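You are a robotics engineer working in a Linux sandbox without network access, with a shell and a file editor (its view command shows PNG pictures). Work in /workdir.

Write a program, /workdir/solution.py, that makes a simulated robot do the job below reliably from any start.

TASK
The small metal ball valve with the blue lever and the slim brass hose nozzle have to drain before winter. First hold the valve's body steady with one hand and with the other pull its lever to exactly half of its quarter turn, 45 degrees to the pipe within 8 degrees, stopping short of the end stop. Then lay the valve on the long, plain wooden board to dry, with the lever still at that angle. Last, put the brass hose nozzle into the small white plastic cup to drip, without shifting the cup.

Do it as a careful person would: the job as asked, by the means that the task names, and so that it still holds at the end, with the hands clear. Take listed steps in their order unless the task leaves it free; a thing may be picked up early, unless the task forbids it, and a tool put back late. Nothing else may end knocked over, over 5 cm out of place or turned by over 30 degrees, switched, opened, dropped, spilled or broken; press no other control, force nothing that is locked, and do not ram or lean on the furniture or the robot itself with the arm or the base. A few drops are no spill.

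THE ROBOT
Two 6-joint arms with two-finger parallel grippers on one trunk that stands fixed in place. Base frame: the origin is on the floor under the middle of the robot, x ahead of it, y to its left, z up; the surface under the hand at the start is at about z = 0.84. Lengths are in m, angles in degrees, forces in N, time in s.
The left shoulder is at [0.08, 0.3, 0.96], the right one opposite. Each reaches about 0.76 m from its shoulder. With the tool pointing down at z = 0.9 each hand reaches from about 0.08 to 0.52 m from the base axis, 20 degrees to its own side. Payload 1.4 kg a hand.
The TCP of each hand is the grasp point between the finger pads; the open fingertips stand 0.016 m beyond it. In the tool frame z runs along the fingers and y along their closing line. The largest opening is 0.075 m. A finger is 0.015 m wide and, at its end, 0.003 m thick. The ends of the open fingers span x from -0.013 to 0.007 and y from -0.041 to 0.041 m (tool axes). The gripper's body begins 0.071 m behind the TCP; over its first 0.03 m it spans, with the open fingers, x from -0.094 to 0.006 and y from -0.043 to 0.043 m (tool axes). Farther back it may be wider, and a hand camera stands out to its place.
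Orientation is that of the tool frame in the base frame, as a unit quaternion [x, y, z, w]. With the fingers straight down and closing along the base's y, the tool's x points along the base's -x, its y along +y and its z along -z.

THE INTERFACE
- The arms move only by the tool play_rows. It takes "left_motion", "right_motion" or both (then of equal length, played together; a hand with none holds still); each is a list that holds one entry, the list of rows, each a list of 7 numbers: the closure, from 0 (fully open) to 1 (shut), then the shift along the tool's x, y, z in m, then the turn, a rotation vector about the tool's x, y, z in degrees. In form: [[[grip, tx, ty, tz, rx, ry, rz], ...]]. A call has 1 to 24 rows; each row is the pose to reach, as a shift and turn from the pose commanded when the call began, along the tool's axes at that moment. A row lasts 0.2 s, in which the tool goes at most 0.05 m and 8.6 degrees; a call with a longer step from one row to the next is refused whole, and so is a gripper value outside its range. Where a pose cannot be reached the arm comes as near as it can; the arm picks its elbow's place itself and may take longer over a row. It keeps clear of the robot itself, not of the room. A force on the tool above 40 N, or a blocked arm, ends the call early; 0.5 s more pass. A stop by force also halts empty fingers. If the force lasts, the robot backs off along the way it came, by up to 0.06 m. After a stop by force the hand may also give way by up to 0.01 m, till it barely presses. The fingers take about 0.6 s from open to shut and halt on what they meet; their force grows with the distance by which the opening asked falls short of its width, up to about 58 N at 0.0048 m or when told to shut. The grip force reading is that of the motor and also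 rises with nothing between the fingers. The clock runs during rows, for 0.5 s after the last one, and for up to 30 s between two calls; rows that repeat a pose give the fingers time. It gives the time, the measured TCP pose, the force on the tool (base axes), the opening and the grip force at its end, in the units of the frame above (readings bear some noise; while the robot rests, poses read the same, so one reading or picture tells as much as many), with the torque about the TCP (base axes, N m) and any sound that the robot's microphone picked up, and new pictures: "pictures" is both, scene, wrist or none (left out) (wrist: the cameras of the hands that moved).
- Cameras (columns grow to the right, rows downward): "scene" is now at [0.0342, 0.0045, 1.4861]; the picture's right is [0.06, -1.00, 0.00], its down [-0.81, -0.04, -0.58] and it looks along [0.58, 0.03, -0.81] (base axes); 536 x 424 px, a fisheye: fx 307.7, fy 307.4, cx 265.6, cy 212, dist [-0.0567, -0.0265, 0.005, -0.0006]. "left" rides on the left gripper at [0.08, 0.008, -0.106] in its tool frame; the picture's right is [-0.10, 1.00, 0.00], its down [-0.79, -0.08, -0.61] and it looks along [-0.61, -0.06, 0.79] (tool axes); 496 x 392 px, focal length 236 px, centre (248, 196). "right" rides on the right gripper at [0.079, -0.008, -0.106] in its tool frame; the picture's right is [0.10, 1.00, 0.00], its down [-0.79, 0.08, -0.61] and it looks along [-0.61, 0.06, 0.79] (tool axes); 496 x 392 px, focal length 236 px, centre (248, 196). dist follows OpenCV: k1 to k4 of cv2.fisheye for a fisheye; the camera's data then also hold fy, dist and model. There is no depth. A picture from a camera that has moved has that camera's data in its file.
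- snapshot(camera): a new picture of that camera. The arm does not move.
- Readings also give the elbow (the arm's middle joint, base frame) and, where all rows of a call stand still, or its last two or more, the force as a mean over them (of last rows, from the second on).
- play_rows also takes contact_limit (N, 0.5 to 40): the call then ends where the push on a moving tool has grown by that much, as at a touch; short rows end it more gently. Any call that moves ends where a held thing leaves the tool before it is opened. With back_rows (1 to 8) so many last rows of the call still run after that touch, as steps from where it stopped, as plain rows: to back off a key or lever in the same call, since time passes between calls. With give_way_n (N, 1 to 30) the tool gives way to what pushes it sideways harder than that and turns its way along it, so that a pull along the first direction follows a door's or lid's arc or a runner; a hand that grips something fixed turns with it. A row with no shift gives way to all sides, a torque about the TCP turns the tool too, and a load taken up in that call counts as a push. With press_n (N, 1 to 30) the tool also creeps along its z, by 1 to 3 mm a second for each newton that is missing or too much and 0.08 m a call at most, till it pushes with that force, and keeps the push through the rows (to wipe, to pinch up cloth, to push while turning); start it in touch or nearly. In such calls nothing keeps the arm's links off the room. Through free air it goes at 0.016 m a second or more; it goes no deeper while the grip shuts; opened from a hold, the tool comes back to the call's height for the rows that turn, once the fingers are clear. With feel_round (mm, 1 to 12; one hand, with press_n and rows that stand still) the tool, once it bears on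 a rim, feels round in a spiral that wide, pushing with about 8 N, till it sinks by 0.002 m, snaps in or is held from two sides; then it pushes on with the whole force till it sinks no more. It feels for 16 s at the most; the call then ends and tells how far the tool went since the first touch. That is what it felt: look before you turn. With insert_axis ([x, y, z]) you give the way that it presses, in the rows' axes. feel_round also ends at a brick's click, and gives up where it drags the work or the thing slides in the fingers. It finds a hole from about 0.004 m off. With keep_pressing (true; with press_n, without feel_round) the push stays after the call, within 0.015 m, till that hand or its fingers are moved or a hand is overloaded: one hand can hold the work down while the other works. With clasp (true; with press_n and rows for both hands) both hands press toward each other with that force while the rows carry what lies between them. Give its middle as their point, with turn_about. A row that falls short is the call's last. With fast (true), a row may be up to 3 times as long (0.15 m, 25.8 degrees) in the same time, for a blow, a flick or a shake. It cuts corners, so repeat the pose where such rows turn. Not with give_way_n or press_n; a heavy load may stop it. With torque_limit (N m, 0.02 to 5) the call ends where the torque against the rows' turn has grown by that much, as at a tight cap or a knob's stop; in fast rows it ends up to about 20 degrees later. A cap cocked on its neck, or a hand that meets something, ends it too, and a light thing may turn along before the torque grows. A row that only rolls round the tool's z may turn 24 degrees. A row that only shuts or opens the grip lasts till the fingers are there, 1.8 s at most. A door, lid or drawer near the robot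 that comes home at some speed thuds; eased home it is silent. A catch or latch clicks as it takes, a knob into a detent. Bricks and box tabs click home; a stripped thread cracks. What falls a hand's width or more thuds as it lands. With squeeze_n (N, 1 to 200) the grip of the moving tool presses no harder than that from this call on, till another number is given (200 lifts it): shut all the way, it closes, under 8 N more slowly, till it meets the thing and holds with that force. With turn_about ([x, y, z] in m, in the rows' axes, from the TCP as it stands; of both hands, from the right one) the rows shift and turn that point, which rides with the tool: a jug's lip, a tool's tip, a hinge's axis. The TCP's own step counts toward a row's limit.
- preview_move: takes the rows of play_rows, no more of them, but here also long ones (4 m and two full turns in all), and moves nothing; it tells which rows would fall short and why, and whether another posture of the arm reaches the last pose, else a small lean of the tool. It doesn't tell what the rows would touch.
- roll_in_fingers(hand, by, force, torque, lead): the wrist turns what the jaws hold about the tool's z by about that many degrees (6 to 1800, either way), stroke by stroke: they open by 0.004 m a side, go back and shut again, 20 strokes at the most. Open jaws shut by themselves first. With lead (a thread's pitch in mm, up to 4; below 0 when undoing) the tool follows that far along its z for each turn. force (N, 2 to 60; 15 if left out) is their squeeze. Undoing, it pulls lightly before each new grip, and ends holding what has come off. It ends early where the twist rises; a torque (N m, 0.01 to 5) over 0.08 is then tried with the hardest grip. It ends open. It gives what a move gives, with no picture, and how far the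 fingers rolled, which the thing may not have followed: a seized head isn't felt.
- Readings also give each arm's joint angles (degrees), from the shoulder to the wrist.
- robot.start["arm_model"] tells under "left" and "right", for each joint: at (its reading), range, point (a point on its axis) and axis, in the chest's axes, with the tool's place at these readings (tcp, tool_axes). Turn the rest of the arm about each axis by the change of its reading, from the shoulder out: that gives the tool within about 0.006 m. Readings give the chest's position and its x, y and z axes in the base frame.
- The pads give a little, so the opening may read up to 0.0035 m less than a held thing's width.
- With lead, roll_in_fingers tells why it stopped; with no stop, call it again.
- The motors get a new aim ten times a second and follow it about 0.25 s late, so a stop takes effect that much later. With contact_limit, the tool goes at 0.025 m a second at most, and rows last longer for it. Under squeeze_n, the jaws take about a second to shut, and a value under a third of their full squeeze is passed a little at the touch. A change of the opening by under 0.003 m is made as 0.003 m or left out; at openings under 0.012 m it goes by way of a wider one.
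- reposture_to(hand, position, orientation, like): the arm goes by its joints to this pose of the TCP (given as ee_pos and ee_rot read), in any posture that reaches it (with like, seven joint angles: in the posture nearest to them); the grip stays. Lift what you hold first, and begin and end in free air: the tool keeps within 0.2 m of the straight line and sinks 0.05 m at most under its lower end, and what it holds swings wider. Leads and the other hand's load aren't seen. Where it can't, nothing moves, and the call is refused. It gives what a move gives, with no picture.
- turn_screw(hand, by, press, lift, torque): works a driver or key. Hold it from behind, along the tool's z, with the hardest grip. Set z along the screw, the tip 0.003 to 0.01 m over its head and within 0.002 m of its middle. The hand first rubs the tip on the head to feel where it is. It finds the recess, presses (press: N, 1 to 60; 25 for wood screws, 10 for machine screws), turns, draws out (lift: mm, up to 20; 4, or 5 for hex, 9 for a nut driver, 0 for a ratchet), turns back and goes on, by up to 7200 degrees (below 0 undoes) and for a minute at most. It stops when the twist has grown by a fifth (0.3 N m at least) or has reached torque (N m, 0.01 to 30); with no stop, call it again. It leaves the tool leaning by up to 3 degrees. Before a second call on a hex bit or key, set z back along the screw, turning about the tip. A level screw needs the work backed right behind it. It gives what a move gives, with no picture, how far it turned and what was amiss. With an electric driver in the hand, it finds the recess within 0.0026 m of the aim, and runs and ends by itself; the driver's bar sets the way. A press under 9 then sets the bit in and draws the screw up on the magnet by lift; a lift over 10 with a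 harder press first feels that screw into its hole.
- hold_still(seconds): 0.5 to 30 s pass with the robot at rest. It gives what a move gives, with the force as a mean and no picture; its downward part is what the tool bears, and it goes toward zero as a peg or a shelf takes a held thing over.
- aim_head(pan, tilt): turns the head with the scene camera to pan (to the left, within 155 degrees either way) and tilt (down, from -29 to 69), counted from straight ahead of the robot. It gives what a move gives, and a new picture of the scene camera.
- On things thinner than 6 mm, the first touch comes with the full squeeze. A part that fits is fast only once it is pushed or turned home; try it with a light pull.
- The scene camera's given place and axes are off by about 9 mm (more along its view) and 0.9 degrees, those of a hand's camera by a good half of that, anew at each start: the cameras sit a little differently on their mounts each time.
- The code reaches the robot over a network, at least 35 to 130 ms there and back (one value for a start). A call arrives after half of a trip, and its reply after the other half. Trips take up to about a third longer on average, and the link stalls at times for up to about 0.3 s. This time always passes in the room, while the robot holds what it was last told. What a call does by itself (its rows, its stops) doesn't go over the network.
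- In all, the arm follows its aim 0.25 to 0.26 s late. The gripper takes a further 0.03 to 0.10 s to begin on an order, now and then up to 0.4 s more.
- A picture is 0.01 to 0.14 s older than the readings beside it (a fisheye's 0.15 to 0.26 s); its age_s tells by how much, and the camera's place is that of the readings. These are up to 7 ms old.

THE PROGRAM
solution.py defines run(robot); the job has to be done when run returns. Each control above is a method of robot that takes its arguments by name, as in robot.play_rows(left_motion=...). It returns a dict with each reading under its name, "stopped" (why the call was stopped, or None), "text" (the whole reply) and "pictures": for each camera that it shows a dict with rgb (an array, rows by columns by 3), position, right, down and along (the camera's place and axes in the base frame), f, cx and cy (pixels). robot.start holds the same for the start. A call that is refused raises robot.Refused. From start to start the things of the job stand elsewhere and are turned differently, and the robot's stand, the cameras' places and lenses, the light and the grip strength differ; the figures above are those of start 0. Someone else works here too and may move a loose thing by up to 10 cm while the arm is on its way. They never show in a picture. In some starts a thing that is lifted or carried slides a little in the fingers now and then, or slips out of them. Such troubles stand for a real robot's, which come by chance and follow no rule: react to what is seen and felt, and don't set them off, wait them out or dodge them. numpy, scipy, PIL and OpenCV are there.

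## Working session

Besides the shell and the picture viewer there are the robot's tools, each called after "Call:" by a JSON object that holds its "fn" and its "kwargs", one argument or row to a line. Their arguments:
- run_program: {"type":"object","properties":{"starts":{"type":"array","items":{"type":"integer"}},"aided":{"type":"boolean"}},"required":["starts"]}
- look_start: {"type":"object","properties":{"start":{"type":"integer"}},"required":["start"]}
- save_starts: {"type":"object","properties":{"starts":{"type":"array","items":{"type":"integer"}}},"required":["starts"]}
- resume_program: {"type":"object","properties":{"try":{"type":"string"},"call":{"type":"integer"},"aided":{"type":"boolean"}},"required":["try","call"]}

Start 0 reads:
t: 0.0
left_ee_pos: [0.397, 0.2992, 0.8853]
left_ee_rot: [0.002, 1.0, -0.004, 0.0]
left_wrist_force: [-0.3, 0.1, -0.5]
left_moment: [-0.02, 0.02, -0.02]
left_gripper_width: 0.0751
left_gripper_force: 0.1
left_joint angles: [0.0, 26.7, 0.0, 93.2, 60.0, 89.6, -0.2]
left_elbow: [0.199, 0.3, 1.196]
right_ee_pos: [0.3979, -0.303, 0.8846]
right_ee_rot: [0.0, 1.0, -0.004, 0.003]
right_wrist_force: [0.0, -0.1, 0.1]
right_moment: [-0.02, 0.03, -0.01]
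right_gripper_width: 0.0751
right_gripper_force: 0.0
right_joint angles: [-0.3, 26.8, 0.0, 93.3, 59.7, 90.5, -0.3]
right_elbow: [0.199, -0.3009, 1.196]
chest position: [-0.0, 0.0001, 0.96]
chest axes: [[1.0, 0.0, 0.0], [0.0, 1.0, 0.0], [0.0, 0.0, 1.0]]
head pan, tilt: [3.2, 54.3]
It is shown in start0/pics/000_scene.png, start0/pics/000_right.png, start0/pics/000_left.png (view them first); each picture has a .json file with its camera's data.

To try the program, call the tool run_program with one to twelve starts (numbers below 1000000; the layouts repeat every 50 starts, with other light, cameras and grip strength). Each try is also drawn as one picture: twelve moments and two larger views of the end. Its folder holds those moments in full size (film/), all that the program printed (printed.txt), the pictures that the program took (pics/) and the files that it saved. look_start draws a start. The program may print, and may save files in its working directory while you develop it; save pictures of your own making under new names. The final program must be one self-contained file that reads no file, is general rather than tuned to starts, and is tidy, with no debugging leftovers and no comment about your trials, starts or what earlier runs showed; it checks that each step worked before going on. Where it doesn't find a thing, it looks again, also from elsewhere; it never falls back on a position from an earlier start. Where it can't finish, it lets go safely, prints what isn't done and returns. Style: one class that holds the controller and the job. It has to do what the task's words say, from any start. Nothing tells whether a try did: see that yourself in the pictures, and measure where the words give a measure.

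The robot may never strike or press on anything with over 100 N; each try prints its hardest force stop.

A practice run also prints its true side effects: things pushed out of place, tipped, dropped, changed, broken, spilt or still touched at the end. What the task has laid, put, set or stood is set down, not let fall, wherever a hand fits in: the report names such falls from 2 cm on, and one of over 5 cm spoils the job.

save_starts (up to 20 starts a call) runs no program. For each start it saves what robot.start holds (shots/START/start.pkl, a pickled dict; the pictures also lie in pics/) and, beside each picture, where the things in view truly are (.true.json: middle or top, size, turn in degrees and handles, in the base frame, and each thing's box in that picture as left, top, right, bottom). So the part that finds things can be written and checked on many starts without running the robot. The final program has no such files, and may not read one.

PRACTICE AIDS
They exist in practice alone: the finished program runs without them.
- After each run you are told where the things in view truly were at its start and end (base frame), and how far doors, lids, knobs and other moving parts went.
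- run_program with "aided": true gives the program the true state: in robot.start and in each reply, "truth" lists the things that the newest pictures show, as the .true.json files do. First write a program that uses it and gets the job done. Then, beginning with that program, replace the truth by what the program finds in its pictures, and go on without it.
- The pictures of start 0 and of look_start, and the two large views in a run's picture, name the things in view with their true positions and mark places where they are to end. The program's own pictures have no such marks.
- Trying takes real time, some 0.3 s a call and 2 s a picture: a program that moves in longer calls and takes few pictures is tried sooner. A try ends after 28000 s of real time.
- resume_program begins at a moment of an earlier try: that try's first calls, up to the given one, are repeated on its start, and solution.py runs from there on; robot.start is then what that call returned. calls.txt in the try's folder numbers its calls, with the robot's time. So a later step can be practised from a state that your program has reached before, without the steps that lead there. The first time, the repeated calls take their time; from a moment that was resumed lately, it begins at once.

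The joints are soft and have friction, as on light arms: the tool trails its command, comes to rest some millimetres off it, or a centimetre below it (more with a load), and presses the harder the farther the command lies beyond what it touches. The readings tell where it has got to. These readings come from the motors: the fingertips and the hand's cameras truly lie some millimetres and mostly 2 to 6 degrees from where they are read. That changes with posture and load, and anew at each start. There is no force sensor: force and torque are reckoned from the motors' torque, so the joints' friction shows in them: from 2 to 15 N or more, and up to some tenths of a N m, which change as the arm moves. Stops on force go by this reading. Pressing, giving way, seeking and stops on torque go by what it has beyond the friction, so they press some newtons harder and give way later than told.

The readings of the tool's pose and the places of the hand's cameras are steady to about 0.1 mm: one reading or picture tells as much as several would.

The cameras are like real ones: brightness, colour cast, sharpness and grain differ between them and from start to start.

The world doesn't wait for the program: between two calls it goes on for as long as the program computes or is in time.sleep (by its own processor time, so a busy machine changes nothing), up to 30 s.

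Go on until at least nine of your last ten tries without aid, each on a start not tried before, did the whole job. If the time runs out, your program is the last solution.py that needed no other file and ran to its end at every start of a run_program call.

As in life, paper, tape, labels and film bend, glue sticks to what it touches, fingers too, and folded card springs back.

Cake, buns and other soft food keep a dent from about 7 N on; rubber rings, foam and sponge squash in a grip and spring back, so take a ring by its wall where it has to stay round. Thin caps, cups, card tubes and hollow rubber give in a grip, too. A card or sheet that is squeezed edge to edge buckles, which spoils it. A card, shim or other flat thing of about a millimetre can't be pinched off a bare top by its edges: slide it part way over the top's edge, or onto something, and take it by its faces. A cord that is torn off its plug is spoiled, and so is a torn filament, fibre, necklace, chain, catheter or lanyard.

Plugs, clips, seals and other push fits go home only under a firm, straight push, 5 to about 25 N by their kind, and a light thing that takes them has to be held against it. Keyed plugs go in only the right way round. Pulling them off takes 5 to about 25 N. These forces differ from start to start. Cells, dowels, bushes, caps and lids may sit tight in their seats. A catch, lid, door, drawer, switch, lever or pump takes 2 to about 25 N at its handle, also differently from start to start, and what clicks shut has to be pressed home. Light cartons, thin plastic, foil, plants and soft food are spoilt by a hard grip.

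```bash
cd /workdir; ls -laR . | head -50; cat start0/pics/*.json; nproc; free -g; python3 -c "import cv2, scipy, numpy; print(cv2.__version__, scipy.__version__, numpy.__version__)"; pip list 2>/dev/null
```

```text
.:
total 16
drwxr-xr-x  4 agent agent 4096 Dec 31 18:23 .
drwxr-xr-x 22 root  root  4096 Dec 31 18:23 ..
drwxr-xr-x  2 agent agent 4096 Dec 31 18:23 pics
drwxr-xr-x  3 agent agent 4096 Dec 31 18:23 start0

./pics:
total 8
drwxr-xr-x 2 agent agent 4096 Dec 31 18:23 .
drwxr-xr-x 4 agent agent 4096 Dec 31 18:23 ..

./start0:
total 12
drwxr-xr-x 3 agent agent 4096 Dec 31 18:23 .
drwxr-xr-x 4 agent agent 4096 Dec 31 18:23 ..
drwxr-xr-x 2 agent agent 4096 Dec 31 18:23 pics

./start0/pics:
total 888
drwxr-xr-x 2 agent agent   4096 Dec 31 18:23 .
drwxr-xr-x 3 agent agent   4096 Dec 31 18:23 ..
-rw-r--r-- 1 agent agent    199 Jan  1  1970 000_left.json
-rw-r--r-- 1 agent agent 280082 Jan  1  1970 000_left.png
-rw-r--r-- 1 agent agent    200 Jan  1  1970 000_right.json
-rw-r--r-- 1 agent agent 264977 Jan  1  1970 000_right.png
-rw-r--r-- 1 agent agent    274 Jan  1  1970 000_scene.json
-rw-r--r-- 1 agent agent 336549 Jan  1  1970 000_scene.png
{"position": [0.3175, 0.307, 0.9903], "right": [0.1032, 0.9947, -0.0069], "down": [0.7869, -0.0774, 0.6122], "along": [0.6085, -0.0686, -0.7906], "f": 236.0, "cx": 248.0, "cy": 196.0, "age_s": 0.049}{"position": [0.3193, -0.3104, 0.9904], "right": [-0.0952, 0.9954, -0.0093], "down": [0.7846, 0.0807, 0.6147], "along": [0.6127, 0.0512, -0.7887], "f": 236.0, "cx": 248.0, "cy": 196.0, "age_s": 0.019}{"position": [0.0342, 0.0045, 1.4861], "right": [0.0552, -0.9985, 0.0], "down": [-0.8108, -0.0448, -0.5837], "along": [0.5828, 0.0322, -0.812], "f": 307.7, "cx": 265.6, "cy": 212.0, "fy": 307.4, "dist": [-0.0567, -0.0265, 0.005, -0.0006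], "model": "fisheye", "age_s": 0.182}2
               total        used        free      shared  buff/cache   available
Mem:               3           0           3           0           0           3
Swap:              0           0           0
4.12.0 1.16.1 2.3.5
```

View /workdir/start0/pics/000_scene.png

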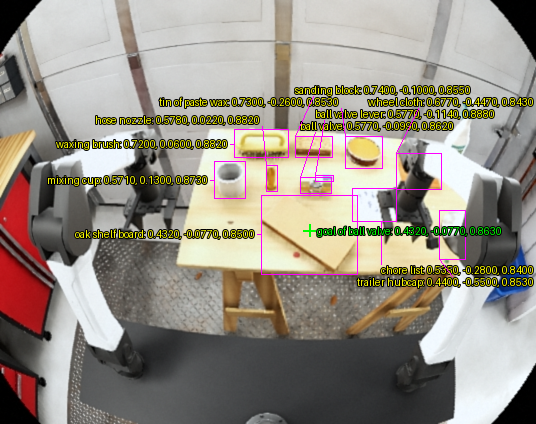

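View /workdir/start0/pics/000_right.png

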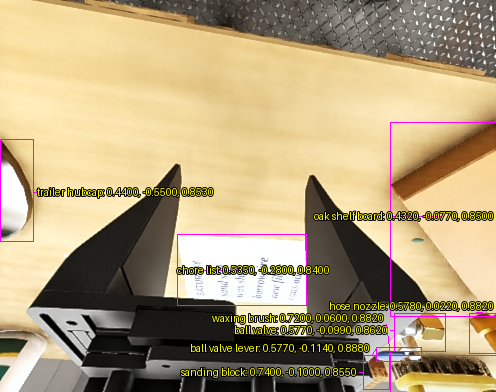

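View /workdir/start0/pics/000_left.png

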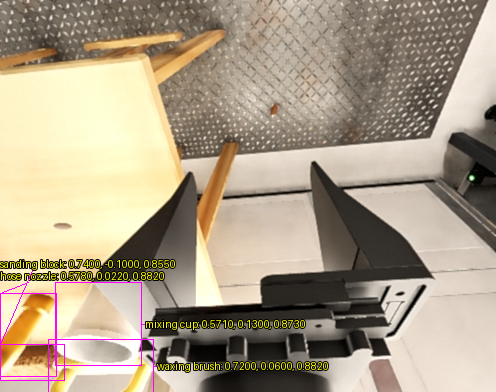

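Call:
{"fn": "save_starts", "kwargs": {
  "starts": [0,1,2,3,4,5,6,7,8,9,10,11,12,13,14,15,16,17,18,19]
}}

```text
shots/0: start.pkl, pics/000_scene.true.json, pics/000_right.true.json, pics/000_left.true.json
shots/1: start.pkl, pics/000_scene.true.json, pics/000_right.true.json, pics/000_left.true.json
shots/2: start.pkl, pics/000_scene.true.json, pics/000_right.true.json, pics/000_left.true.json
shots/3: start.pkl, pics/000_scene.true.json, pics/000_right.true.json, pics/000_left.true.json
shots/4: start.pkl, pics/000_scene.true.json, pics/000_right.true.json, pics/000_left.true.json
shots/5: start.pkl, pics/000_scene.true.json, pics/000_right.true.json, pics/000_left.true.json
shots/6: start.pkl, pics/000_scene.true.json, pics/000_right.true.json, pics/000_left.true.json
shots/7: start.pkl, pics/000_scene.true.json, pics/000_right.true.json, pics/000_left.true.json
shots/8: start.pkl, pics/000_scene.true.json, pics/000_right.true.json, pics/000_left.true.json
shots/9: start.pkl, pics/000_scene.true.json, pics/000_right.true.json, pics/000_left.true.json
shots/10: start.pkl, pics/000_scene.true.json, pics/000_right.true.json, pics/000_left.true.json
shots/11: start.pkl, pics/000_scene.true.json, pics/000_right.true.json, pics/000_left.true.json
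shots/12: start.pkl, pics/000_scene.true.json, pics/000_right.true.json, pics/000_left.true.json
shots/13: start.pkl, pics/000_scene.true.json, pics/000_right.true.json, pics/000_left.true.json
shots/14: start.pkl, pics/000_scene.true.json, pics/000_right.true.json, pics/000_left.true.json
shots/15: start.pkl, pics/000_scene.true.json, pics/000_right.true.json, pics/000_left.true.json
shots/16: start.pkl, pics/000_scene.true.json, pics/000_right.true.json, pics/000_left.true.json
shots/17: start.pkl, pics/000_scene.true.json, pics/000_right.true.json, pics/000_left.true.json
shots/18: start.pkl, pics/000_scene.true.json, pics/000_right.true.json, pics/000_left.true.json
shots/19: start.pkl, pics/000_scene.true.json, pics/000_right.true.json, pics/000_left.true.json
```

Call:
{"fn": "look_start", "kwargs": {
  "start": 1
}}

```text
t: 0.0
left_ee_pos: [0.3967, 0.3028, 0.8849]
left_ee_rot: [0.0, 1.0, 0.003, -0.001]
left_wrist_force: [0.7, -0.2, 0.3]
left_moment: [0.03, -0.01, 0.03]
left_gripper_width: 0.0749
left_gripper_force: 0.1
left_joint angles: [-0.3, 26.8, 0.0, 93.2, 60.1, 90.3, -0.3]
left_elbow: [0.1991, 0.3009, 1.1961]
right_ee_pos: [0.3974, -0.3006, 0.8845]
right_ee_rot: [-0.001, 1.0, 0.003, 0.001]
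right_wrist_force: [-0.8, -0.6, -0.4]
right_moment: [0.02, -0.02, -0.02]
right_gripper_width: 0.0749
right_gripper_force: 0.0
right_joint angles: [-0.3, 26.8, 0.0, 93.3, 59.8, 89.7, -0.3]
right_elbow: [0.1989, -0.3009, 1.196]
chest position: [-0.0002, -0.0001, 0.9602]
chest axes: [[1.0, 0.0, 0.0], [0.0, 1.0, 0.0], [0.0, 0.0, 1.0]]
head pan, tilt: [25.4, 68.8]
pictures: runs/002_start1/pics/000_scene.png, runs/002_start1/pics/000_right.png, runs/002_start1/pics/000_left.png
```

```bash
cd /workdir; ls . shots shots/0 shots/0/pics runs; cat shots/0/pics/000_scene.true.json; python3 -c "
import pickle
d=pickle.load(open('shots/0/start.pkl','rb'))
for k,v in d.items():
    if k=='pictures':
        for c,p in v.items(): print(c,{a:(b if a!='rgb' else b.shape) for a,b in p.items()})
    else: print(k,':',v)
"
```

```text
.:
pics
runs
shots
start0

runs:
002_start1

shots:
0
1
10
11
12
13
14
15
16
17
18
19
2
3
4
5
6
7
8
9

shots/0:
pics
start.pkl

shots/0/pics:
000_left.json
000_left.png
000_left.true.json
000_right.json
000_right.png
000_right.true.json
000_scene.json
000_scene.png
000_scene.true.json
{"time_s": 0.0, "things": [{"name": "ball valve", "centre": [0.577, -0.099, 0.862], "size": [0.085, 0.034, 0.044], "yaw": -89.0, "tilt": 0, "foot_top_z": [0.84, 0.884], "box": [300, 177, 331, 193]}, {"name": "ball valve lever", "centre": [0.577, -0.114, 0.888], "handles": [[0.577, -0.129, 0.891]], "moves": "turns", "axis": [0.0, 0.0, -1.0], "pivot": [0.577, -0.099, 0.885], "now": 0.0, "shut_open": [90.0, 0.0], "box": [315, 175, 333, 181]}, {"name": "oak shelf board", "centre": [0.432, -0.077, 0.85], "size": [0.22, 0.1, 0.02], "yaw": -127.0, "tilt": 0, "foot_top_z": [0.84, 0.86], "box": [261, 195, 357, 274]}, {"name": "hose nozzle", "centre": [0.578, 0.022, 0.882], "size": [0.028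, 0.028, 0.085], "yaw": -46.0, "tilt": 0, "foot_top_z": [0.84, 0.925], "box": [266, 165, 277, 191]}, {"name": "mixing cup", "centre": [0.571, 0.13, 0.873], "size": [0.067, 0.067, 0.066], "yaw": -45.0, "tilt": 0, "foot_top_z": [0.84, 0.906], "box": [214, 161, 245, 198]}, {"name": "chore list", "centre": [0.535, -0.28, 0.84], "corners": [[0.474, -0.215, 0.84], [0.486, -0.355, 0.84], [0.596, -0.345, 0.84], [0.584, -0.206, 0.84]], "top_z": 0.841, "own_corners": [[0.584, -0.206, 0.84], [0.474, -0.215, 0.84], [0.486, -0.355, 0.84], [0.596, -0.345, 0.84]], "lies_open": 1.0, "box": [352, 188, 396, 221]}, {"name": "trailer hubcap", "centre": [0.44, -0.55, 0.853], "size": [0.164, 0.164, 0.026], "yaw": -90.0, "tilt": 0, "foot_top_z": [0.84, 0.866], "box": [439, 210, 465, 259]}, {"name": "wheel cloth", "centre": [0.677, -0.447, 0.843], "corners": [[0.608, -0.514, 0.843], [0.746, -0.522, 0.844], [0.749, -0.383, 0.843], [0.611, -0.375, 0.845]], "top_z": 0.846, "own_corners": [[0.746, -0.522, 0.844], [0.749, -0.383, 0.843], [0.611, -0.375, 0.845], [0.608, -0.514, 0.843]], "lies_open": 1.0, "box": [396, 153, 441, 189]}, {"name": "tin of paste wax", "centre": [0.73, -0.26, 0.853], "size": [0.104, 0.104, 0.027], "yaw": 90.0, "tilt": 0, "foot_top_z": [0.84, 0.867], "box": [345, 136, 382, 168]}, {"name": "sanding block", "centre": [0.74, -0.1, 0.855], "size": [0.11, 0.062, 0.03], "yaw": 90.0, "tilt": 0, "foot_top_z": [0.84, 0.87], "box": [295, 136, 332, 157]}, {"name": "waxing brush", "centre": [0.72, 0.06, 0.882], "size": [0.163, 0.063, 0.084], "yaw": 90.0, "tilt": 0, "foot_top_z": [0.84, 0.924], "handles": [[0.72, 0.05, 0.915]], "box": [234, 129, 288, 157]}]}stopped : None
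text : t: 0.0
left_ee_pos: [0.397, 0.2992, 0.8853]
left_ee_rot: [0.002, 1.0, -0.004, 0.0]
left_wrist_force: [-0.3, 0.1, -0.5]
left_moment: [-0.02, 0.02, -0.02]
left_gripper_width: 0.0751
left_gripper_force: 0.1
left_joint angles: [0.0, 26.7, 0.0, 93.2, 60.0, 89.6, -0.2]
left_elbow: [0.199, 0.3, 1.196]
right_ee_pos: [0.3979, -0.303, 0.8846]
right_ee_rot: [0.0, 1.0, -0.004, 0.003]
right_wrist_force: [0.0, -0.1, 0.1]
right_moment: [-0.02, 0.03, -0.01]
right_gripper_width: 0.0751
right_gripper_force: 0.0
right_joint angles: [-0.3, 26.8, 0.0, 93.3, 59.7, 90.5, -0.3]
right_elbow: [0.199, -0.3009, 1.196]
chest position: [-0.0, 0.0001, 0.96]
chest axes: [[1.0, 0.0, 0.0], [0.0, 1.0, 0.0], [0.0, 0.0, 1.0]]
head pan, tilt: [3.2, 54.3]
t : 0.0
left_ee_pos : [0.397, 0.2992, 0.8853]
left_ee_rot : [0.002, 1.0, -0.004, 0.0]
left_wrist_force : [-0.3, 0.1, -0.5]
left_moment : [-0.02, 0.02, -0.02]
left_gripper_width : 0.0751
left_gripper_force : 0.1
left_joint angles : [0.0, 26.7, 0.0, 93.2, 60.0, 89.6, -0.2]
left_elbow : [0.199, 0.3, 1.196]
right_ee_pos : [0.3979, -0.303, 0.8846]
right_ee_rot : [0.0, 1.0, -0.004, 0.003]
right_wrist_force : [0.0, -0.1, 0.1]
right_moment : [-0.02, 0.03, -0.01]
right_gripper_width : 0.0751
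right_gripper_force : 0.0
right_joint angles : [-0.3, 26.8, 0.0, 93.3, 59.7, 90.5, -0.3]
right_elbow : [0.199, -0.3009, 1.196]
chest position : [-0.0, 0.0001, 0.96]
chest axes : [[1.0, 0.0, 0.0], [0.0, 1.0, 0.0], [0.0, 0.0, 1.0]]
head pan, tilt : [3.2, 54.3]
scene {'position': array([0.0342, 0.0045, 1.4861]), 'right': array([ 0.0552, -0.9985,  0.    ]), 'down': array([-0.8108, -0.0448, -0.5837]), 'along': array([ 0.5828,  0.0322, -0.812 ]), 'f': 307.7, 'cx': 265.6, 'cy': 212.0, 'fy': 307.4, 'dist': array([-0.0567, -0.0265,  0.005 , -0.0006]), 'model': 'fisheye', 'age_s': 0.182, 'rgb': (424, 536, 3)}
right {'position': array([ 0.3193, -0.3104,  0.9904]), 'right': array([-0.0952,  0.9954, -0.0093]), 'down': array([0.7846, 0.0807, 0.6147]), 'along': array([ 0.6127,  0.0512, -0.7887]), 'f': 236.0, 'cx': 248.0, 'cy': 196.0, 'age_s': 0.019, 'rgb': (392, 496, 3)}
left {'position': array([0.3175, 0.307 , 0.9903]), 'right': array([ 0.1032,  0.9947, -0.0069]), 'down': array([ 0.7869, -0.0774,  0.6122]), 'along': array([ 0.6085, -0.0686, -0.7906]), 'f': 236.0, 'cx': 248.0, 'cy': 196.0, 'age_s': 0.049, 'rgb': (392, 496, 3)}
arm_model : {'left': {'at': [0.0, 26.71, 0.0, 93.23, 60.04, 89.64, -0.2], 'range': [[-148.0, 173.0], [-88.0, 118.0], [0.0, 0.0], [2.0, 175.0], [-88.0, 88.0], [2.0, 178.0], [-118.0, 118.0]], 'point': [[0.06, 0.3, -0.0409], [0.08, 0.3, 0.0], [0.08, 0.3, 0.0], [0.1987, 0.3, 0.2358], [0.4409, 0.2999, 0.1655], [0.4804, 0.3, 0.0915], [0.4409, 0.2998, 0.0562]], 'axis': [[0.0, 0.0, -1.0], [0.0001, 1.0, 0.0], [0.0, 0.0, 0.0], [0.0001, 1.0, 0.0], [0.0001, 1.0, 0.0], [1.0, -0.0001, 0.0003], [-0.0003, 0.0063, 1.0]], 'slides': [False, False, False, False, False, False, False], 'tcp': [0.397, 0.2991, -0.0748], 'tool_axes': [[-1.0, 0.0036, -0.0003], [0.0036, 1.0, -0.0063], [0.0003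, -0.0063, -1.0]]}, 'right': {'at': [-0.27, 26.76, 0.0, 93.3, 59.68, 90.47, -0.26], 'range': [[-148.0, 173.0], [-88.0, 118.0], [0.0, 0.0], [2.0, 175.0], [-88.0, 88.0], [2.0, 178.0], [-118.0, 118.0]], 'point': [[0.06, -0.3, -0.0409], [0.08, -0.3001, 0.0], [0.08, -0.3001, 0.0], [0.1989, -0.3006, 0.2357], [0.441, -0.3018, 0.1649], [0.4808, -0.302, 0.0911], [0.4415, -0.3021, 0.0556]], 'axis': [[0.0, 0.0, 1.0], [0.0047, 1.0, 0.0], [0.0, 0.0, 0.0], [0.0047, 1.0, 0.0], [0.0047, 1.0, 0.0], [-1.0, 0.0047, -0.0046], [0.0046, -0.0082, -1.0]], 'slides': [False, False, False, False, False, False, False], 'tcp': [0.3981, -0.3031, -0.0755], 'tool_axes': [[-1.0, 0.0002, -0.0046], [0.0002, 1.0, -0.0082], [0.0046, -0.0082, -1.0]]}}
```

View /workdir/runs/002_start1/pics/000_scene.png

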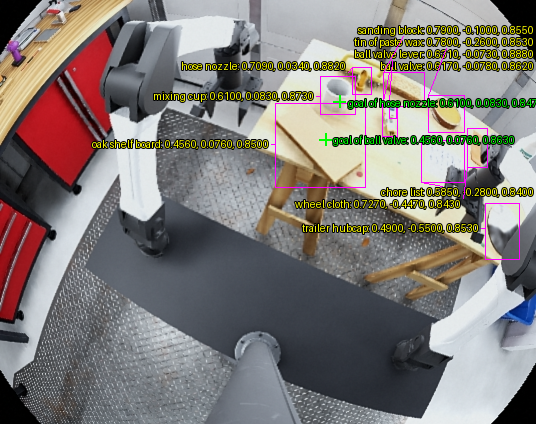

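```bash
cd /workdir; cat > tab.py <<'E'
import json,pickle,glob,sys
for s in sorted(int(x.split('/')[1]) for x in glob.glob('shots/*')):
    d=pickle.load(open(f'shots/{s}/start.pkl','rb'))
    th={}
    for c in ['scene','left','right']:
        for t in json.load(open(f'shots/{s}/pics/000_{c}.true.json'))['things']: th[t['name']]=t
    print(s,d['head pan, tilt'],d['left_ee_pos'],d['right_ee_pos'])
    for n,t in th.items():
        if any(k in n for k in ['valve','board','nozzle','cup']):
            print('   ',n,{k:v for k,v in t.items() if k not in('name','box','moves','axis')})
    print('    others',[(n,t['centre'][:2]) for n,t in th.items() if not any(k in n for k in ['valve','board','nozzle','cup'])])
E
python3 tab.py
```

```text
0 [3.2, 54.3] [0.397, 0.2992, 0.8853] [0.3979, -0.303, 0.8846]
    ball valve {'centre': [0.577, -0.099, 0.862], 'size': [0.085, 0.034, 0.044], 'yaw': -89.0, 'tilt': 0, 'foot_top_z': [0.84, 0.884]}
    ball valve lever {'centre': [0.577, -0.114, 0.888], 'handles': [[0.577, -0.129, 0.891]], 'pivot': [0.577, -0.099, 0.885], 'now': 0.0, 'shut_open': [90.0, 0.0]}
    oak shelf board {'centre': [0.432, -0.077, 0.85], 'size': [0.22, 0.1, 0.02], 'yaw': -127.0, 'tilt': 0, 'foot_top_z': [0.84, 0.86]}
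    hose nozzle {'centre': [0.578, 0.022, 0.882], 'size': [0.028, 0.028, 0.085], 'yaw': -46.0, 'tilt': 0, 'foot_top_z': [0.84, 0.925]}
    mixing cup {'centre': [0.571, 0.13, 0.873], 'size': [0.067, 0.067, 0.066], 'yaw': -45.0, 'tilt': 0, 'foot_top_z': [0.84, 0.906]}
    others [('chore list', [0.535, -0.28]), ('trailer hubcap', [0.44, -0.55]), ('wheel cloth', [0.677, -0.447]), ('tin of paste wax', [0.73, -0.26]), ('sanding block', [0.74, -0.1]), ('waxing brush', [0.72, 0.06])]
1 [25.4, 68.8] [0.3967, 0.3028, 0.8849] [0.3974, -0.3006, 0.8845]
    ball valve {'centre': [0.617, -0.078, 0.862], 'size': [0.085, 0.034, 0.044], 'yaw': 20.0, 'tilt': 0, 'foot_top_z': [0.84, 0.884]}
    ball valve lever {'centre': [0.631, -0.073, 0.888], 'handles': [[0.645, -0.068, 0.891]], 'pivot': [0.617, -0.078, 0.885], 'now': 0.0, 'shut_open': [90.0, 0.0]}
    oak shelf board {'centre': [0.456, 0.076, 0.85], 'size': [0.22, 0.1, 0.02], 'yaw': 62.0, 'tilt': 0, 'foot_top_z': [0.84, 0.86]}
    hose nozzle {'centre': [0.709, 0.034, 0.882], 'size': [0.028, 0.028, 0.085], 'yaw': -7.0, 'tilt': 0, 'foot_top_z': [0.84, 0.925]}
    mixing cup {'centre': [0.61, 0.083, 0.873], 'size': [0.067, 0.067, 0.066], 'yaw': -31.0, 'tilt': 0, 'foot_top_z': [0.84, 0.906]}
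    others [('chore list', [0.585, -0.28]), ('trailer hubcap', [0.49, -0.55]), ('wheel cloth', [0.727, -0.447]), ('tin of paste wax', [0.78, -0.26]), ('sanding block', [0.79, -0.1])]
2 [12.2, 49.2] [0.3974, 0.2995, 0.8851] [0.3978, -0.3003, 0.8842]
    ball valve {'centre': [0.536, -0.154, 0.862], 'size': [0.085, 0.034, 0.044], 'yaw': -141.0, 'tilt': 0, 'foot_top_z': [0.84, 0.884]}
    ball valve lever {'centre': [0.524, -0.163, 0.888], 'handles': [[0.513, -0.173, 0.891]], 'pivot': [0.536, -0.154, 0.885], 'now': 0.0, 'shut_open': [90.0, 0.0]}
    oak shelf board {'centre': [0.47, 0.064, 0.85], 'size': [0.22, 0.1, 0.02], 'yaw': -77.0, 'tilt': 0, 'foot_top_z': [0.84, 0.86]}
    hose nozzle {'centre': [0.595, 0.069, 0.882], 'size': [0.028, 0.028, 0.085], 'yaw': 101.0, 'tilt': 0, 'foot_top_z': [0.84, 0.925]}
    mixing cup {'centre': [0.696, 0.148, 0.873], 'size': [0.067, 0.067, 0.066], 'yaw': -165.0, 'tilt': 0, 'foot_top_z': [0.84, 0.906]}
    others [('chore list', [0.585, -0.28]), ('trailer hubcap', [0.49, -0.55]), ('wheel cloth', [0.727, -0.447]), ('tin of paste wax', [0.78, -0.26]), ('sanding block', [0.79, -0.1])]
3 [-0.8, 34.3] [0.3934, 0.3, 0.8911] [0.3969, -0.2996, 0.884]
    ball valve {'centre': [0.552, -0.052, 0.862], 'size': [0.085, 0.034, 0.044], 'yaw': 2.0, 'tilt': 0, 'foot_top_z': [0.84, 0.884]}
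    ball valve lever {'centre': [0.567, -0.051, 0.888], 'handles': [[0.582, -0.051, 0.891]], 'pivot': [0.552, -0.052, 0.885], 'now': 0.0, 'shut_open': [90.0, 0.0]}
    oak shelf board {'centre': [0.4, 0.153, 0.85], 'size': [0.22, 0.1, 0.02], 'yaw': 74.0, 'tilt': 0, 'foot_top_z': [0.84, 0.86]}
    hose nozzle {'centre': [0.51, 0.132, 0.882], 'size': [0.028, 0.028, 0.085], 'yaw': -180.0, 'tilt': 0, 'foot_top_z': [0.84, 0.925]}
    mixing cup {'centre': [0.569, 0.242, 0.873], 'size': [0.067, 0.067, 0.066], 'yaw': 83.0, 'tilt': 0, 'foot_top_z': [0.84, 0.906]}
    others [('chore list', [0.535, -0.23]), ('trailer hubcap', [0.44, -0.5]), ('wheel cloth', [0.677, -0.397]), ('waxing brush', [0.681, 0.157]), ('tin of paste wax', [0.73, -0.21]), ('sanding block', [0.74, -0.05]), ('spray bottle', [0.75, -0.55]), ('spray bottle trigger', [0.737, -0.516])]
4 [-7.7, 55.4] [0.3976, 0.3024, 0.8853] [0.3974, -0.2993, 0.8843]
    ball valve {'centre': [0.545, -0.069, 0.862], 'size': [0.085, 0.034, 0.044], 'yaw': 50.0, 'tilt': 0, 'foot_top_z': [0.84, 0.884]}
    ball valve lever {'centre': [0.555, -0.057, 0.888], 'handles': [[0.564, -0.046, 0.891]], 'pivot': [0.545, -0.069, 0.885], 'now': 0.0, 'shut_open': [90.0, 0.0]}
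    oak shelf board {'centre': [0.428, 0.065, 0.85], 'size': [0.22, 0.1, 0.02], 'yaw': -172.0, 'tilt': 0, 'foot_top_z': [0.84, 0.86]}
    hose nozzle {'centre': [0.738, -0.109, 0.882], 'size': [0.028, 0.028, 0.085], 'yaw': -158.0, 'tilt': 0, 'foot_top_z': [0.84, 0.925]}
    mixing cup {'centre': [0.62, 0.061, 0.873], 'size': [0.067, 0.067, 0.066], 'yaw': -25.0, 'tilt': 0, 'foot_top_z': [0.84, 0.906]}
    others [('chore list', [0.485, -0.38]), ('tin of paste wax', [0.68, -0.36]), ('sanding block', [0.69, -0.2]), ('wheel cloth', [0.627, -0.547])]
5 [40.3, 50.4] [0.398, 0.3006, 0.8864] [0.3937, -0.3004, 0.8845]
    ball valve {'centre': [0.455, -0.019, 0.862], 'size': [0.085, 0.034, 0.044], 'yaw': -112.0, 'tilt': 0, 'foot_top_z': [0.84, 0.884]}
    ball valve lever {'centre': [0.449, -0.033, 0.888], 'handles': [[0.444, -0.047, 0.891]], 'pivot': [0.455, -0.019, 0.885], 'now': 0.0, 'shut_open': [90.0, 0.0]}
    oak shelf board {'centre': [0.41, 0.208, 0.85], 'size': [0.22, 0.1, 0.02], 'yaw': -86.0, 'tilt': 0, 'foot_top_z': [0.84, 0.86]}
    hose nozzle {'centre': [0.627, 0.151, 0.882], 'size': [0.028, 0.028, 0.085], 'yaw': -105.0, 'tilt': 0, 'foot_top_z': [0.84, 0.925]}
    mixing cup {'centre': [0.533, 0.23, 0.873], 'size': [0.067, 0.067, 0.066], 'yaw': -30.0, 'tilt': 0, 'foot_top_z': [0.84, 0.906]}
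    others [('chore list', [0.535, -0.23]), ('trailer hubcap', [0.44, -0.5]), ('wheel cloth', [0.677, -0.397]), ('waxing brush', [0.72, 0.199]), ('tin of paste wax', [0.73, -0.21]), ('sanding block', [0.74, -0.05]), ('spray bottle', [0.75, -0.55]), ('spray bottle trigger', [0.737, -0.516])]
6 [-35.9, 47.2] [0.3978, 0.2997, 0.8847] [0.3966, -0.2994, 0.8842]
    ball valve {'centre': [0.455, -0.15, 0.862], 'size': [0.085, 0.034, 0.044], 'yaw': -105.0, 'tilt': 0, 'foot_top_z': [0.84, 0.884]}
    ball valve lever {'centre': [0.451, -0.164, 0.888], 'handles': [[0.447, -0.179, 0.891]], 'pivot': [0.455, -0.15, 0.885], 'now': 0.0, 'shut_open': [90.0, 0.0]}
    oak shelf board {'centre': [0.43, 0.002, 0.85], 'size': [0.22, 0.1, 0.02], 'yaw': 166.0, 'tilt': 0, 'foot_top_z': [0.84, 0.86]}
    hose nozzle {'centre': [0.609, -0.082, 0.882], 'size': [0.028, 0.028, 0.085], 'yaw': -101.0, 'tilt': 0, 'foot_top_z': [0.84, 0.925]}
    mixing cup {'centre': [0.638, 0.05, 0.873], 'size': [0.067, 0.067, 0.066], 'yaw': 9.0, 'tilt': 0, 'foot_top_z': [0.84, 0.906]}
    others [('chore list', [0.535, -0.28]), ('trailer hubcap', [0.44, -0.55]), ('wheel cloth', [0.677, -0.447]), ('tin of paste wax', [0.73, -0.26]), ('waxing brush', [0.72, 0.073]), ('sanding block', [0.74, -0.1])]
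7 [4.8, 49.0] [0.3963, 0.2975, 0.8851] [0.3995, -0.3003, 0.8848]
    ball valve {'centre': [0.59, -0.078, 0.862], 'size': [0.085, 0.034, 0.044], 'yaw': -145.0, 'tilt': 0, 'foot_top_z': [0.84, 0.884]}
    ball valve lever {'centre': [0.578, -0.087, 0.888], 'handles': [[0.566, -0.095, 0.891]], 'pivot': [0.59, -0.078, 0.885], 'now': 0.0, 'shut_open': [90.0, 0.0]}
    oak shelf board {'centre': [0.442, 0.145, 0.85], 'size': [0.22, 0.1, 0.02], 'yaw': 94.0, 'tilt': 0, 'foot_top_z': [0.84, 0.86]}
    hose nozzle {'centre': [0.577, 0.022, 0.882], 'size': [0.028, 0.028, 0.085], 'yaw': 159.0, 'tilt': 0, 'foot_top_z': [0.84, 0.925]}
    mixing cup {'centre': [0.572, 0.205, 0.873], 'size': [0.067, 0.067, 0.066], 'yaw': -4.0, 'tilt': 0, 'foot_top_z': [0.84, 0.906]}
    others [('chore list', [0.585, -0.28]), ('trailer hubcap', [0.49, -0.55]), ('wheel cloth', [0.727, -0.447]), ('tin of paste wax', [0.78, -0.26]), ('waxing brush', [0.741, 0.107]), ('sanding block', [0.79, -0.1])]
8 [0.5, 66.9] [0.3984, 0.2998, 0.8851] [0.3959, -0.3028, 0.8842]
    ball valve {'centre': [0.655, -0.067, 0.862], 'size': [0.085, 0.034, 0.044], 'yaw': -112.0, 'tilt': 0, 'foot_top_z': [0.84, 0.884]}
    ball valve lever {'centre': [0.65, -0.081, 0.888], 'handles': [[0.644, -0.095, 0.891]], 'pivot': [0.655, -0.067, 0.885], 'now': 0.0, 'shut_open': [90.0, 0.0]}
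    oak shelf board {'centre': [0.475, 0.099, 0.85], 'size': [0.22, 0.1, 0.02], 'yaw': 98.0, 'tilt': 0, 'foot_top_z': [0.84, 0.86]}
    hose nozzle {'centre': [0.63, 0.136, 0.882], 'size': [0.028, 0.028, 0.085], 'yaw': -107.0, 'tilt': 0, 'foot_top_z': [0.84, 0.925]}
    mixing cup {'centre': [0.623, 0.046, 0.873], 'size': [0.067, 0.067, 0.066], 'yaw': 150.0, 'tilt': 0, 'foot_top_z': [0.84, 0.906]}
    others [('chore list', [0.585, -0.28]), ('trailer hubcap', [0.49, -0.55]), ('wheel cloth', [0.727, -0.447]), ('tin of paste wax', [0.78, -0.26]), ('sanding block', [0.79, -0.1])]
9 [22.0, 58.3] [0.3978, 0.3028, 0.8855] [0.3982, -0.3011, 0.8844]
    ball valve {'centre': [0.495, -0.063, 0.862], 'size': [0.085, 0.034, 0.044], 'yaw': 94.0, 'tilt': 0, 'foot_top_z': [0.84, 0.884]}
    ball valve lever {'centre': [0.494, -0.048, 0.888], 'handles': [[0.493, -0.033, 0.891]], 'pivot': [0.495, -0.063, 0.885], 'now': 0.0, 'shut_open': [90.0, 0.0]}
    oak shelf board {'centre': [0.454, 0.144, 0.85], 'size': [0.22, 0.1, 0.02], 'yaw': 105.0, 'tilt': 0, 'foot_top_z': [0.84, 0.86]}
    hose nozzle {'centre': [0.591, 0.06, 0.882], 'size': [0.028, 0.028, 0.085], 'yaw': -106.0, 'tilt': 0, 'foot_top_z': [0.84, 0.925]}
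    mixing cup {'centre': [0.637, 0.173, 0.873], 'size': [0.067, 0.067, 0.066], 'yaw': 108.0, 'tilt': 0, 'foot_top_z': [0.84, 0.906]}
    others [('chore list', [0.585, -0.28]), ('trailer hubcap', [0.49, -0.55]), ('wheel cloth', [0.727, -0.447]), ('tin of paste wax', [0.78, -0.26]), ('waxing brush', [0.77, 0.161]), ('sanding block', [0.79, -0.1])]
10 [-11.8, 50.3] [0.3988, 0.2999, 0.8845] [0.3976, -0.301, 0.8842]
    ball valve {'centre': [0.528, -0.04, 0.862], 'size': [0.085, 0.034, 0.044], 'yaw': 81.0, 'tilt': 0, 'foot_top_z': [0.84, 0.884]}
    ball valve lever {'centre': [0.53, -0.025, 0.888], 'handles': [[0.533, -0.011, 0.891]], 'pivot': [0.528, -0.04, 0.885], 'now': 0.0, 'shut_open': [90.0, 0.0]}
    oak shelf board {'centre': [0.453, 0.141, 0.85], 'size': [0.22, 0.1, 0.02], 'yaw': -71.0, 'tilt': 0, 'foot_top_z': [0.84, 0.86]}
    hose nozzle {'centre': [0.702, 0.117, 0.882], 'size': [0.028, 0.028, 0.085], 'yaw': -81.0, 'tilt': 0, 'foot_top_z': [0.84, 0.925]}
    mixing cup {'centre': [0.621, 0.075, 0.873], 'size': [0.067, 0.067, 0.066], 'yaw': -77.0, 'tilt': 0, 'foot_top_z': [0.84, 0.906]}
    others [('chore list', [0.585, -0.23]), ('trailer hubcap', [0.49, -0.5]), ('wheel cloth', [0.727, -0.397]), ('tin of paste wax', [0.78, -0.21]), ('waxing brush', [0.77, 0.116])]
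11 [-7.1, 60.9] [0.3984, 0.2976, 0.8932] [0.3989, -0.2999, 0.8836]
    ball valve {'centre': [0.532, -0.087, 0.862], 'size': [0.085, 0.034, 0.044], 'yaw': 101.0, 'tilt': 0, 'foot_top_z': [0.84, 0.884]}
    ball valve lever {'centre': [0.529, -0.072, 0.888], 'handles': [[0.526, -0.058, 0.891]], 'pivot': [0.532, -0.087, 0.885], 'now': 0.0, 'shut_open': [90.0, 0.0]}
    oak shelf board {'centre': [0.37, 0.074, 0.85], 'size': [0.22, 0.1, 0.02], 'yaw': -86.0, 'tilt': 0, 'foot_top_z': [0.84, 0.86]}
    hose nozzle {'centre': [0.633, 0.078, 0.882], 'size': [0.028, 0.028, 0.085], 'yaw': 52.0, 'tilt': 0, 'foot_top_z': [0.84, 0.925]}
    mixing cup {'centre': [0.527, 0.153, 0.873], 'size': [0.067, 0.067, 0.066], 'yaw': 117.0, 'tilt': 0, 'foot_top_z': [0.84, 0.906]}
    others [('chore list', [0.535, -0.33]), ('trailer hubcap', [0.44, -0.6]), ('tin of paste wax', [0.73, -0.31]), ('wheel cloth', [0.677, -0.497]), ('sanding block', [0.74, -0.15]), ('waxing brush', [0.72, 0.111])]
12 [29.0, 67.1] [0.3975, 0.3004, 0.8849] [0.3974, -0.3009, 0.8845]
    ball valve {'centre': [0.587, -0.053, 0.862], 'size': [0.085, 0.034, 0.044], 'yaw': -49.0, 'tilt': 0, 'foot_top_z': [0.84, 0.884]}
    ball valve lever {'centre': [0.597, -0.064, 0.888], 'handles': [[0.606, -0.075, 0.891]], 'pivot': [0.587, -0.053, 0.885], 'now': 0.0, 'shut_open': [90.0, 0.0]}
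    oak shelf board {'centre': [0.458, 0.151, 0.85], 'size': [0.22, 0.1, 0.02], 'yaw': 97.0, 'tilt': 0, 'foot_top_z': [0.84, 0.86]}
    hose nozzle {'centre': [0.637, 0.022, 0.882], 'size': [0.028, 0.028, 0.085], 'yaw': 42.0, 'tilt': 0, 'foot_top_z': [0.84, 0.925]}
    mixing cup {'centre': [0.628, 0.172, 0.873], 'size': [0.067, 0.067, 0.066], 'yaw': 96.0, 'tilt': 0, 'foot_top_z': [0.84, 0.906]}
    others [('chore list', [0.585, -0.28]), ('trailer hubcap', [0.49, -0.55]), ('wheel cloth', [0.727, -0.447]), ('tin of paste wax', [0.78, -0.26]), ('waxing brush', [0.77, 0.147]), ('sanding block', [0.79, -0.1])]
13 [-1.5, 68.8] [0.3984, 0.2999, 0.8852] [0.3978, -0.2972, 0.8842]
    ball valve {'centre': [0.678, 0.009, 0.862], 'size': [0.085, 0.034, 0.044], 'yaw': -97.0, 'tilt': 0, 'foot_top_z': [0.84, 0.884]}
    ball valve lever {'centre': [0.676, -0.006, 0.888], 'handles': [[0.675, -0.021, 0.891]], 'pivot': [0.678, 0.009, 0.885], 'now': 0.0, 'shut_open': [90.0, 0.0]}
    oak shelf board {'centre': [0.464, 0.101, 0.85], 'size': [0.22, 0.1, 0.02], 'yaw': 136.0, 'tilt': 0, 'foot_top_z': [0.84, 0.86]}
    hose nozzle {'centre': [0.713, 0.083, 0.882], 'size': [0.028, 0.028, 0.085], 'yaw': 90.0, 'tilt': 0, 'foot_top_z': [0.84, 0.925]}
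    mixing cup {'centre': [0.7, 0.194, 0.873], 'size': [0.067, 0.067, 0.066], 'yaw': -16.0, 'tilt': 0, 'foot_top_z': [0.84, 0.906]}
    others [('chore list', [0.585, -0.28]), ('trailer hubcap', [0.49, -0.55]), ('wheel cloth', [0.727, -0.447]), ('tin of paste wax', [0.78, -0.26]), ('sanding block', [0.79, -0.1])]
14 [1.6, 59.3] [0.3974, 0.3028, 0.8853] [0.397, -0.302, 0.8841]
    ball valve {'centre': [0.594, -0.086, 0.862], 'size': [0.085, 0.034, 0.044], 'yaw': 120.0, 'tilt': 0, 'foot_top_z': [0.84, 0.884]}
    ball valve lever {'centre': [0.587, -0.073, 0.888], 'handles': [[0.579, -0.06, 0.891]], 'pivot': [0.594, -0.086, 0.885], 'now': 0.0, 'shut_open': [90.0, 0.0]}
    oak shelf board {'centre': [0.498, 0.093, 0.85], 'size': [0.22, 0.1, 0.02], 'yaw': -178.0, 'tilt': 0, 'foot_top_z': [0.84, 0.86]}
    hose nozzle {'centre': [0.622, 0.004, 0.882], 'size': [0.028, 0.028, 0.085], 'yaw': 17.0, 'tilt': 0, 'foot_top_z': [0.84, 0.925]}
    mixing cup {'centre': [0.568, 0.202, 0.873], 'size': [0.067, 0.067, 0.066], 'yaw': 9.0, 'tilt': 0, 'foot_top_z': [0.84, 0.906]}
    others [('chore list', [0.585, -0.28]), ('trailer hubcap', [0.49, -0.55]), ('wheel cloth', [0.727, -0.447]), ('tin of paste wax', [0.78, -0.26]), ('waxing brush', [0.77, 0.142]), ('sanding block', [0.79, -0.1])]
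15 [-27.8, 52.7] [0.3989, 0.2974, 0.885] [0.3978, -0.3014, 0.8844]
    ball valve {'centre': [0.521, -0.153, 0.862], 'size': [0.085, 0.034, 0.044], 'yaw': -142.0, 'tilt': 0, 'foot_top_z': [0.84, 0.884]}
    ball valve lever {'centre': [0.509, -0.162, 0.888], 'handles': [[0.498, -0.171, 0.891]], 'pivot': [0.521, -0.153, 0.885], 'now': 0.0, 'shut_open': [90.0, 0.0]}
    oak shelf board {'centre': [0.434, 0.108, 0.85], 'size': [0.22, 0.1, 0.02], 'yaw': -72.0, 'tilt': 0, 'foot_top_z': [0.84, 0.86]}
    hose nozzle {'centre': [0.57, 0.051, 0.882], 'size': [0.028, 0.028, 0.085], 'yaw': 71.0, 'tilt': 0, 'foot_top_z': [0.84, 0.925]}
    mixing cup {'centre': [0.58, 0.125, 0.873], 'size': [0.067, 0.067, 0.066], 'yaw': -90.0, 'tilt': 0, 'foot_top_z': [0.84, 0.906]}
    others [('chore list', [0.535, -0.28]), ('trailer hubcap', [0.44, -0.55]), ('wheel cloth', [0.677, -0.447]), ('tin of paste wax', [0.73, -0.26]), ('sanding block', [0.74, -0.1]), ('waxing brush', [0.72, 0.056])]
16 [23.4, 65.5] [0.3998, 0.2992, 0.8927] [0.4013, -0.3019, 0.8891]
    ball valve {'centre': [0.584, -0.123, 0.862], 'size': [0.085, 0.034, 0.044], 'yaw': 177.0, 'tilt': 0, 'foot_top_z': [0.84, 0.884]}
    ball valve lever {'centre': [0.569, -0.122, 0.888], 'handles': [[0.554, -0.122, 0.891]], 'pivot': [0.584, -0.123, 0.885], 'now': 0.0, 'shut_open': [90.0, 0.0]}
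    oak shelf board {'centre': [0.46, 0.033, 0.85], 'size': [0.22, 0.1, 0.02], 'yaw': -90.0, 'tilt': 0, 'foot_top_z': [0.84, 0.86]}
    hose nozzle {'centre': [0.644, 0.0, 0.882], 'size': [0.028, 0.028, 0.085], 'yaw': -67.0, 'tilt': 0, 'foot_top_z': [0.84, 0.925]}
    mixing cup {'centre': [0.601, 0.095, 0.873], 'size': [0.067, 0.067, 0.066], 'yaw': -61.0, 'tilt': 0, 'foot_top_z': [0.84, 0.906]}
    others [('chore list', [0.585, -0.28]), ('trailer hubcap', [0.49, -0.55]), ('wheel cloth', [0.727, -0.447]), ('tin of paste wax', [0.78, -0.26]), ('sanding block', [0.79, -0.1]), ('waxing brush', [0.77, 0.06])]
17 [5.1, 40.9] [0.3978, 0.2999, 0.8873] [0.3949, -0.2998, 0.8858]
    ball valve {'centre': [0.58, -0.082, 0.862], 'size': [0.085, 0.034, 0.044], 'yaw': -53.0, 'tilt': 0, 'foot_top_z': [0.84, 0.884]}
    ball valve lever {'centre': [0.589, -0.094, 0.888], 'handles': [[0.598, -0.106, 0.891]], 'pivot': [0.58, -0.082, 0.885], 'now': 0.0, 'shut_open': [90.0, 0.0]}
    oak shelf board {'centre': [0.385, 0.046, 0.85], 'size': [0.22, 0.1, 0.02], 'yaw': 78.0, 'tilt': 0, 'foot_top_z': [0.84, 0.86]}
    hose nozzle {'centre': [0.667, 0.04, 0.882], 'size': [0.028, 0.028, 0.085], 'yaw': -49.0, 'tilt': 0, 'foot_top_z': [0.84, 0.925]}
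    mixing cup {'centre': [0.578, 0.188, 0.873], 'size': [0.067, 0.067, 0.066], 'yaw': -154.0, 'tilt': 0, 'foot_top_z': [0.84, 0.906]}
    others [('chore list', [0.485, -0.28]), ('trailer hubcap', [0.39, -0.55]), ('wheel cloth', [0.627, -0.447]), ('tin of paste wax', [0.68, -0.26]), ('sanding block', [0.69, -0.1]), ('waxing brush', [0.753, 0.107]), ('spray bottle', [0.7, -0.6]), ('spray bottle trigger', [0.687, -0.566])]
18 [9.4, 55.6] [0.398, 0.3029, 0.8854] [0.3973, -0.3021, 0.8843]
    ball valve {'centre': [0.613, -0.14, 0.862], 'size': [0.085, 0.034, 0.044], 'yaw': 94.0, 'tilt': 0, 'foot_top_z': [0.84, 0.884]}
    ball valve lever {'centre': [0.612, -0.125, 0.888], 'handles': [[0.611, -0.11, 0.891]], 'pivot': [0.613, -0.14, 0.885], 'now': 0.0, 'shut_open': [90.0, 0.0]}
    oak shelf board {'centre': [0.479, -0.077, 0.85], 'size': [0.22, 0.1, 0.02], 'yaw': -102.0, 'tilt': 0, 'foot_top_z': [0.84, 0.86]}
    hose nozzle {'centre': [0.693, 0.114, 0.882], 'size': [0.028, 0.028, 0.085], 'yaw': -71.0, 'tilt': 0, 'foot_top_z': [0.84, 0.925]}
    mixing cup {'centre': [0.573, 0.118, 0.873], 'size': [0.067, 0.067, 0.066], 'yaw': 37.0, 'tilt': 0, 'foot_top_z': [0.84, 0.906]}
    others [('chore list', [0.535, -0.33]), ('trailer hubcap', [0.44, -0.6]), ('tin of paste wax', [0.73, -0.31]), ('wheel cloth', [0.677, -0.497]), ('sanding block', [0.74, -0.15]), ('waxing brush', [0.755, 0.057])]
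19 [5.9, 35.3] [0.3964, 0.3028, 0.8851] [0.397, -0.3005, 0.8845]
    ball valve {'centre': [0.5, -0.101, 0.862], 'size': [0.085, 0.034, 0.044], 'yaw': -78.0, 'tilt': 0, 'foot_top_z': [0.84, 0.884]}
    ball valve lever {'centre': [0.503, -0.116, 0.888], 'handles': [[0.506, -0.13, 0.891]], 'pivot': [0.5, -0.101, 0.885], 'now': 0.0, 'shut_open': [90.0, 0.0]}
    oak shelf board {'centre': [0.464, 0.041, 0.85], 'size': [0.22, 0.1, 0.02], 'yaw': -178.0, 'tilt': 0, 'foot_top_z': [0.84, 0.86]}
    hose nozzle {'centre': [0.566, -0.06, 0.882], 'size': [0.028, 0.028, 0.085], 'yaw': -10.0, 'tilt': 0, 'foot_top_z': [0.84, 0.925]}
    mixing cup {'centre': [0.56, 0.14, 0.873], 'size': [0.067, 0.067, 0.066], 'yaw': 90.0, 'tilt': 0, 'foot_top_z': [0.84, 0.906]}
    others [('chore list', [0.535, -0.33]), ('trailer hubcap', [0.44, -0.6]), ('tin of paste wax', [0.73, -0.31]), ('wheel cloth', [0.677, -0.497]), ('sanding block', [0.74, -0.15]), ('waxing brush', [0.72, 0.087])]
```

```bash
cd /workdir; python3 -c "
from PIL import Image
for k in range(2):
  W=Image.new('RGB',(536*3,424*3))
  for i in range(9):
    W.paste(Image.open(f'shots/{k*9+i}/pics/000_scene.png'),((i%3)*536,(i//3)*424))
  W.save(f'pics/m{k}.png')
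"
```

```text
(no output)
```

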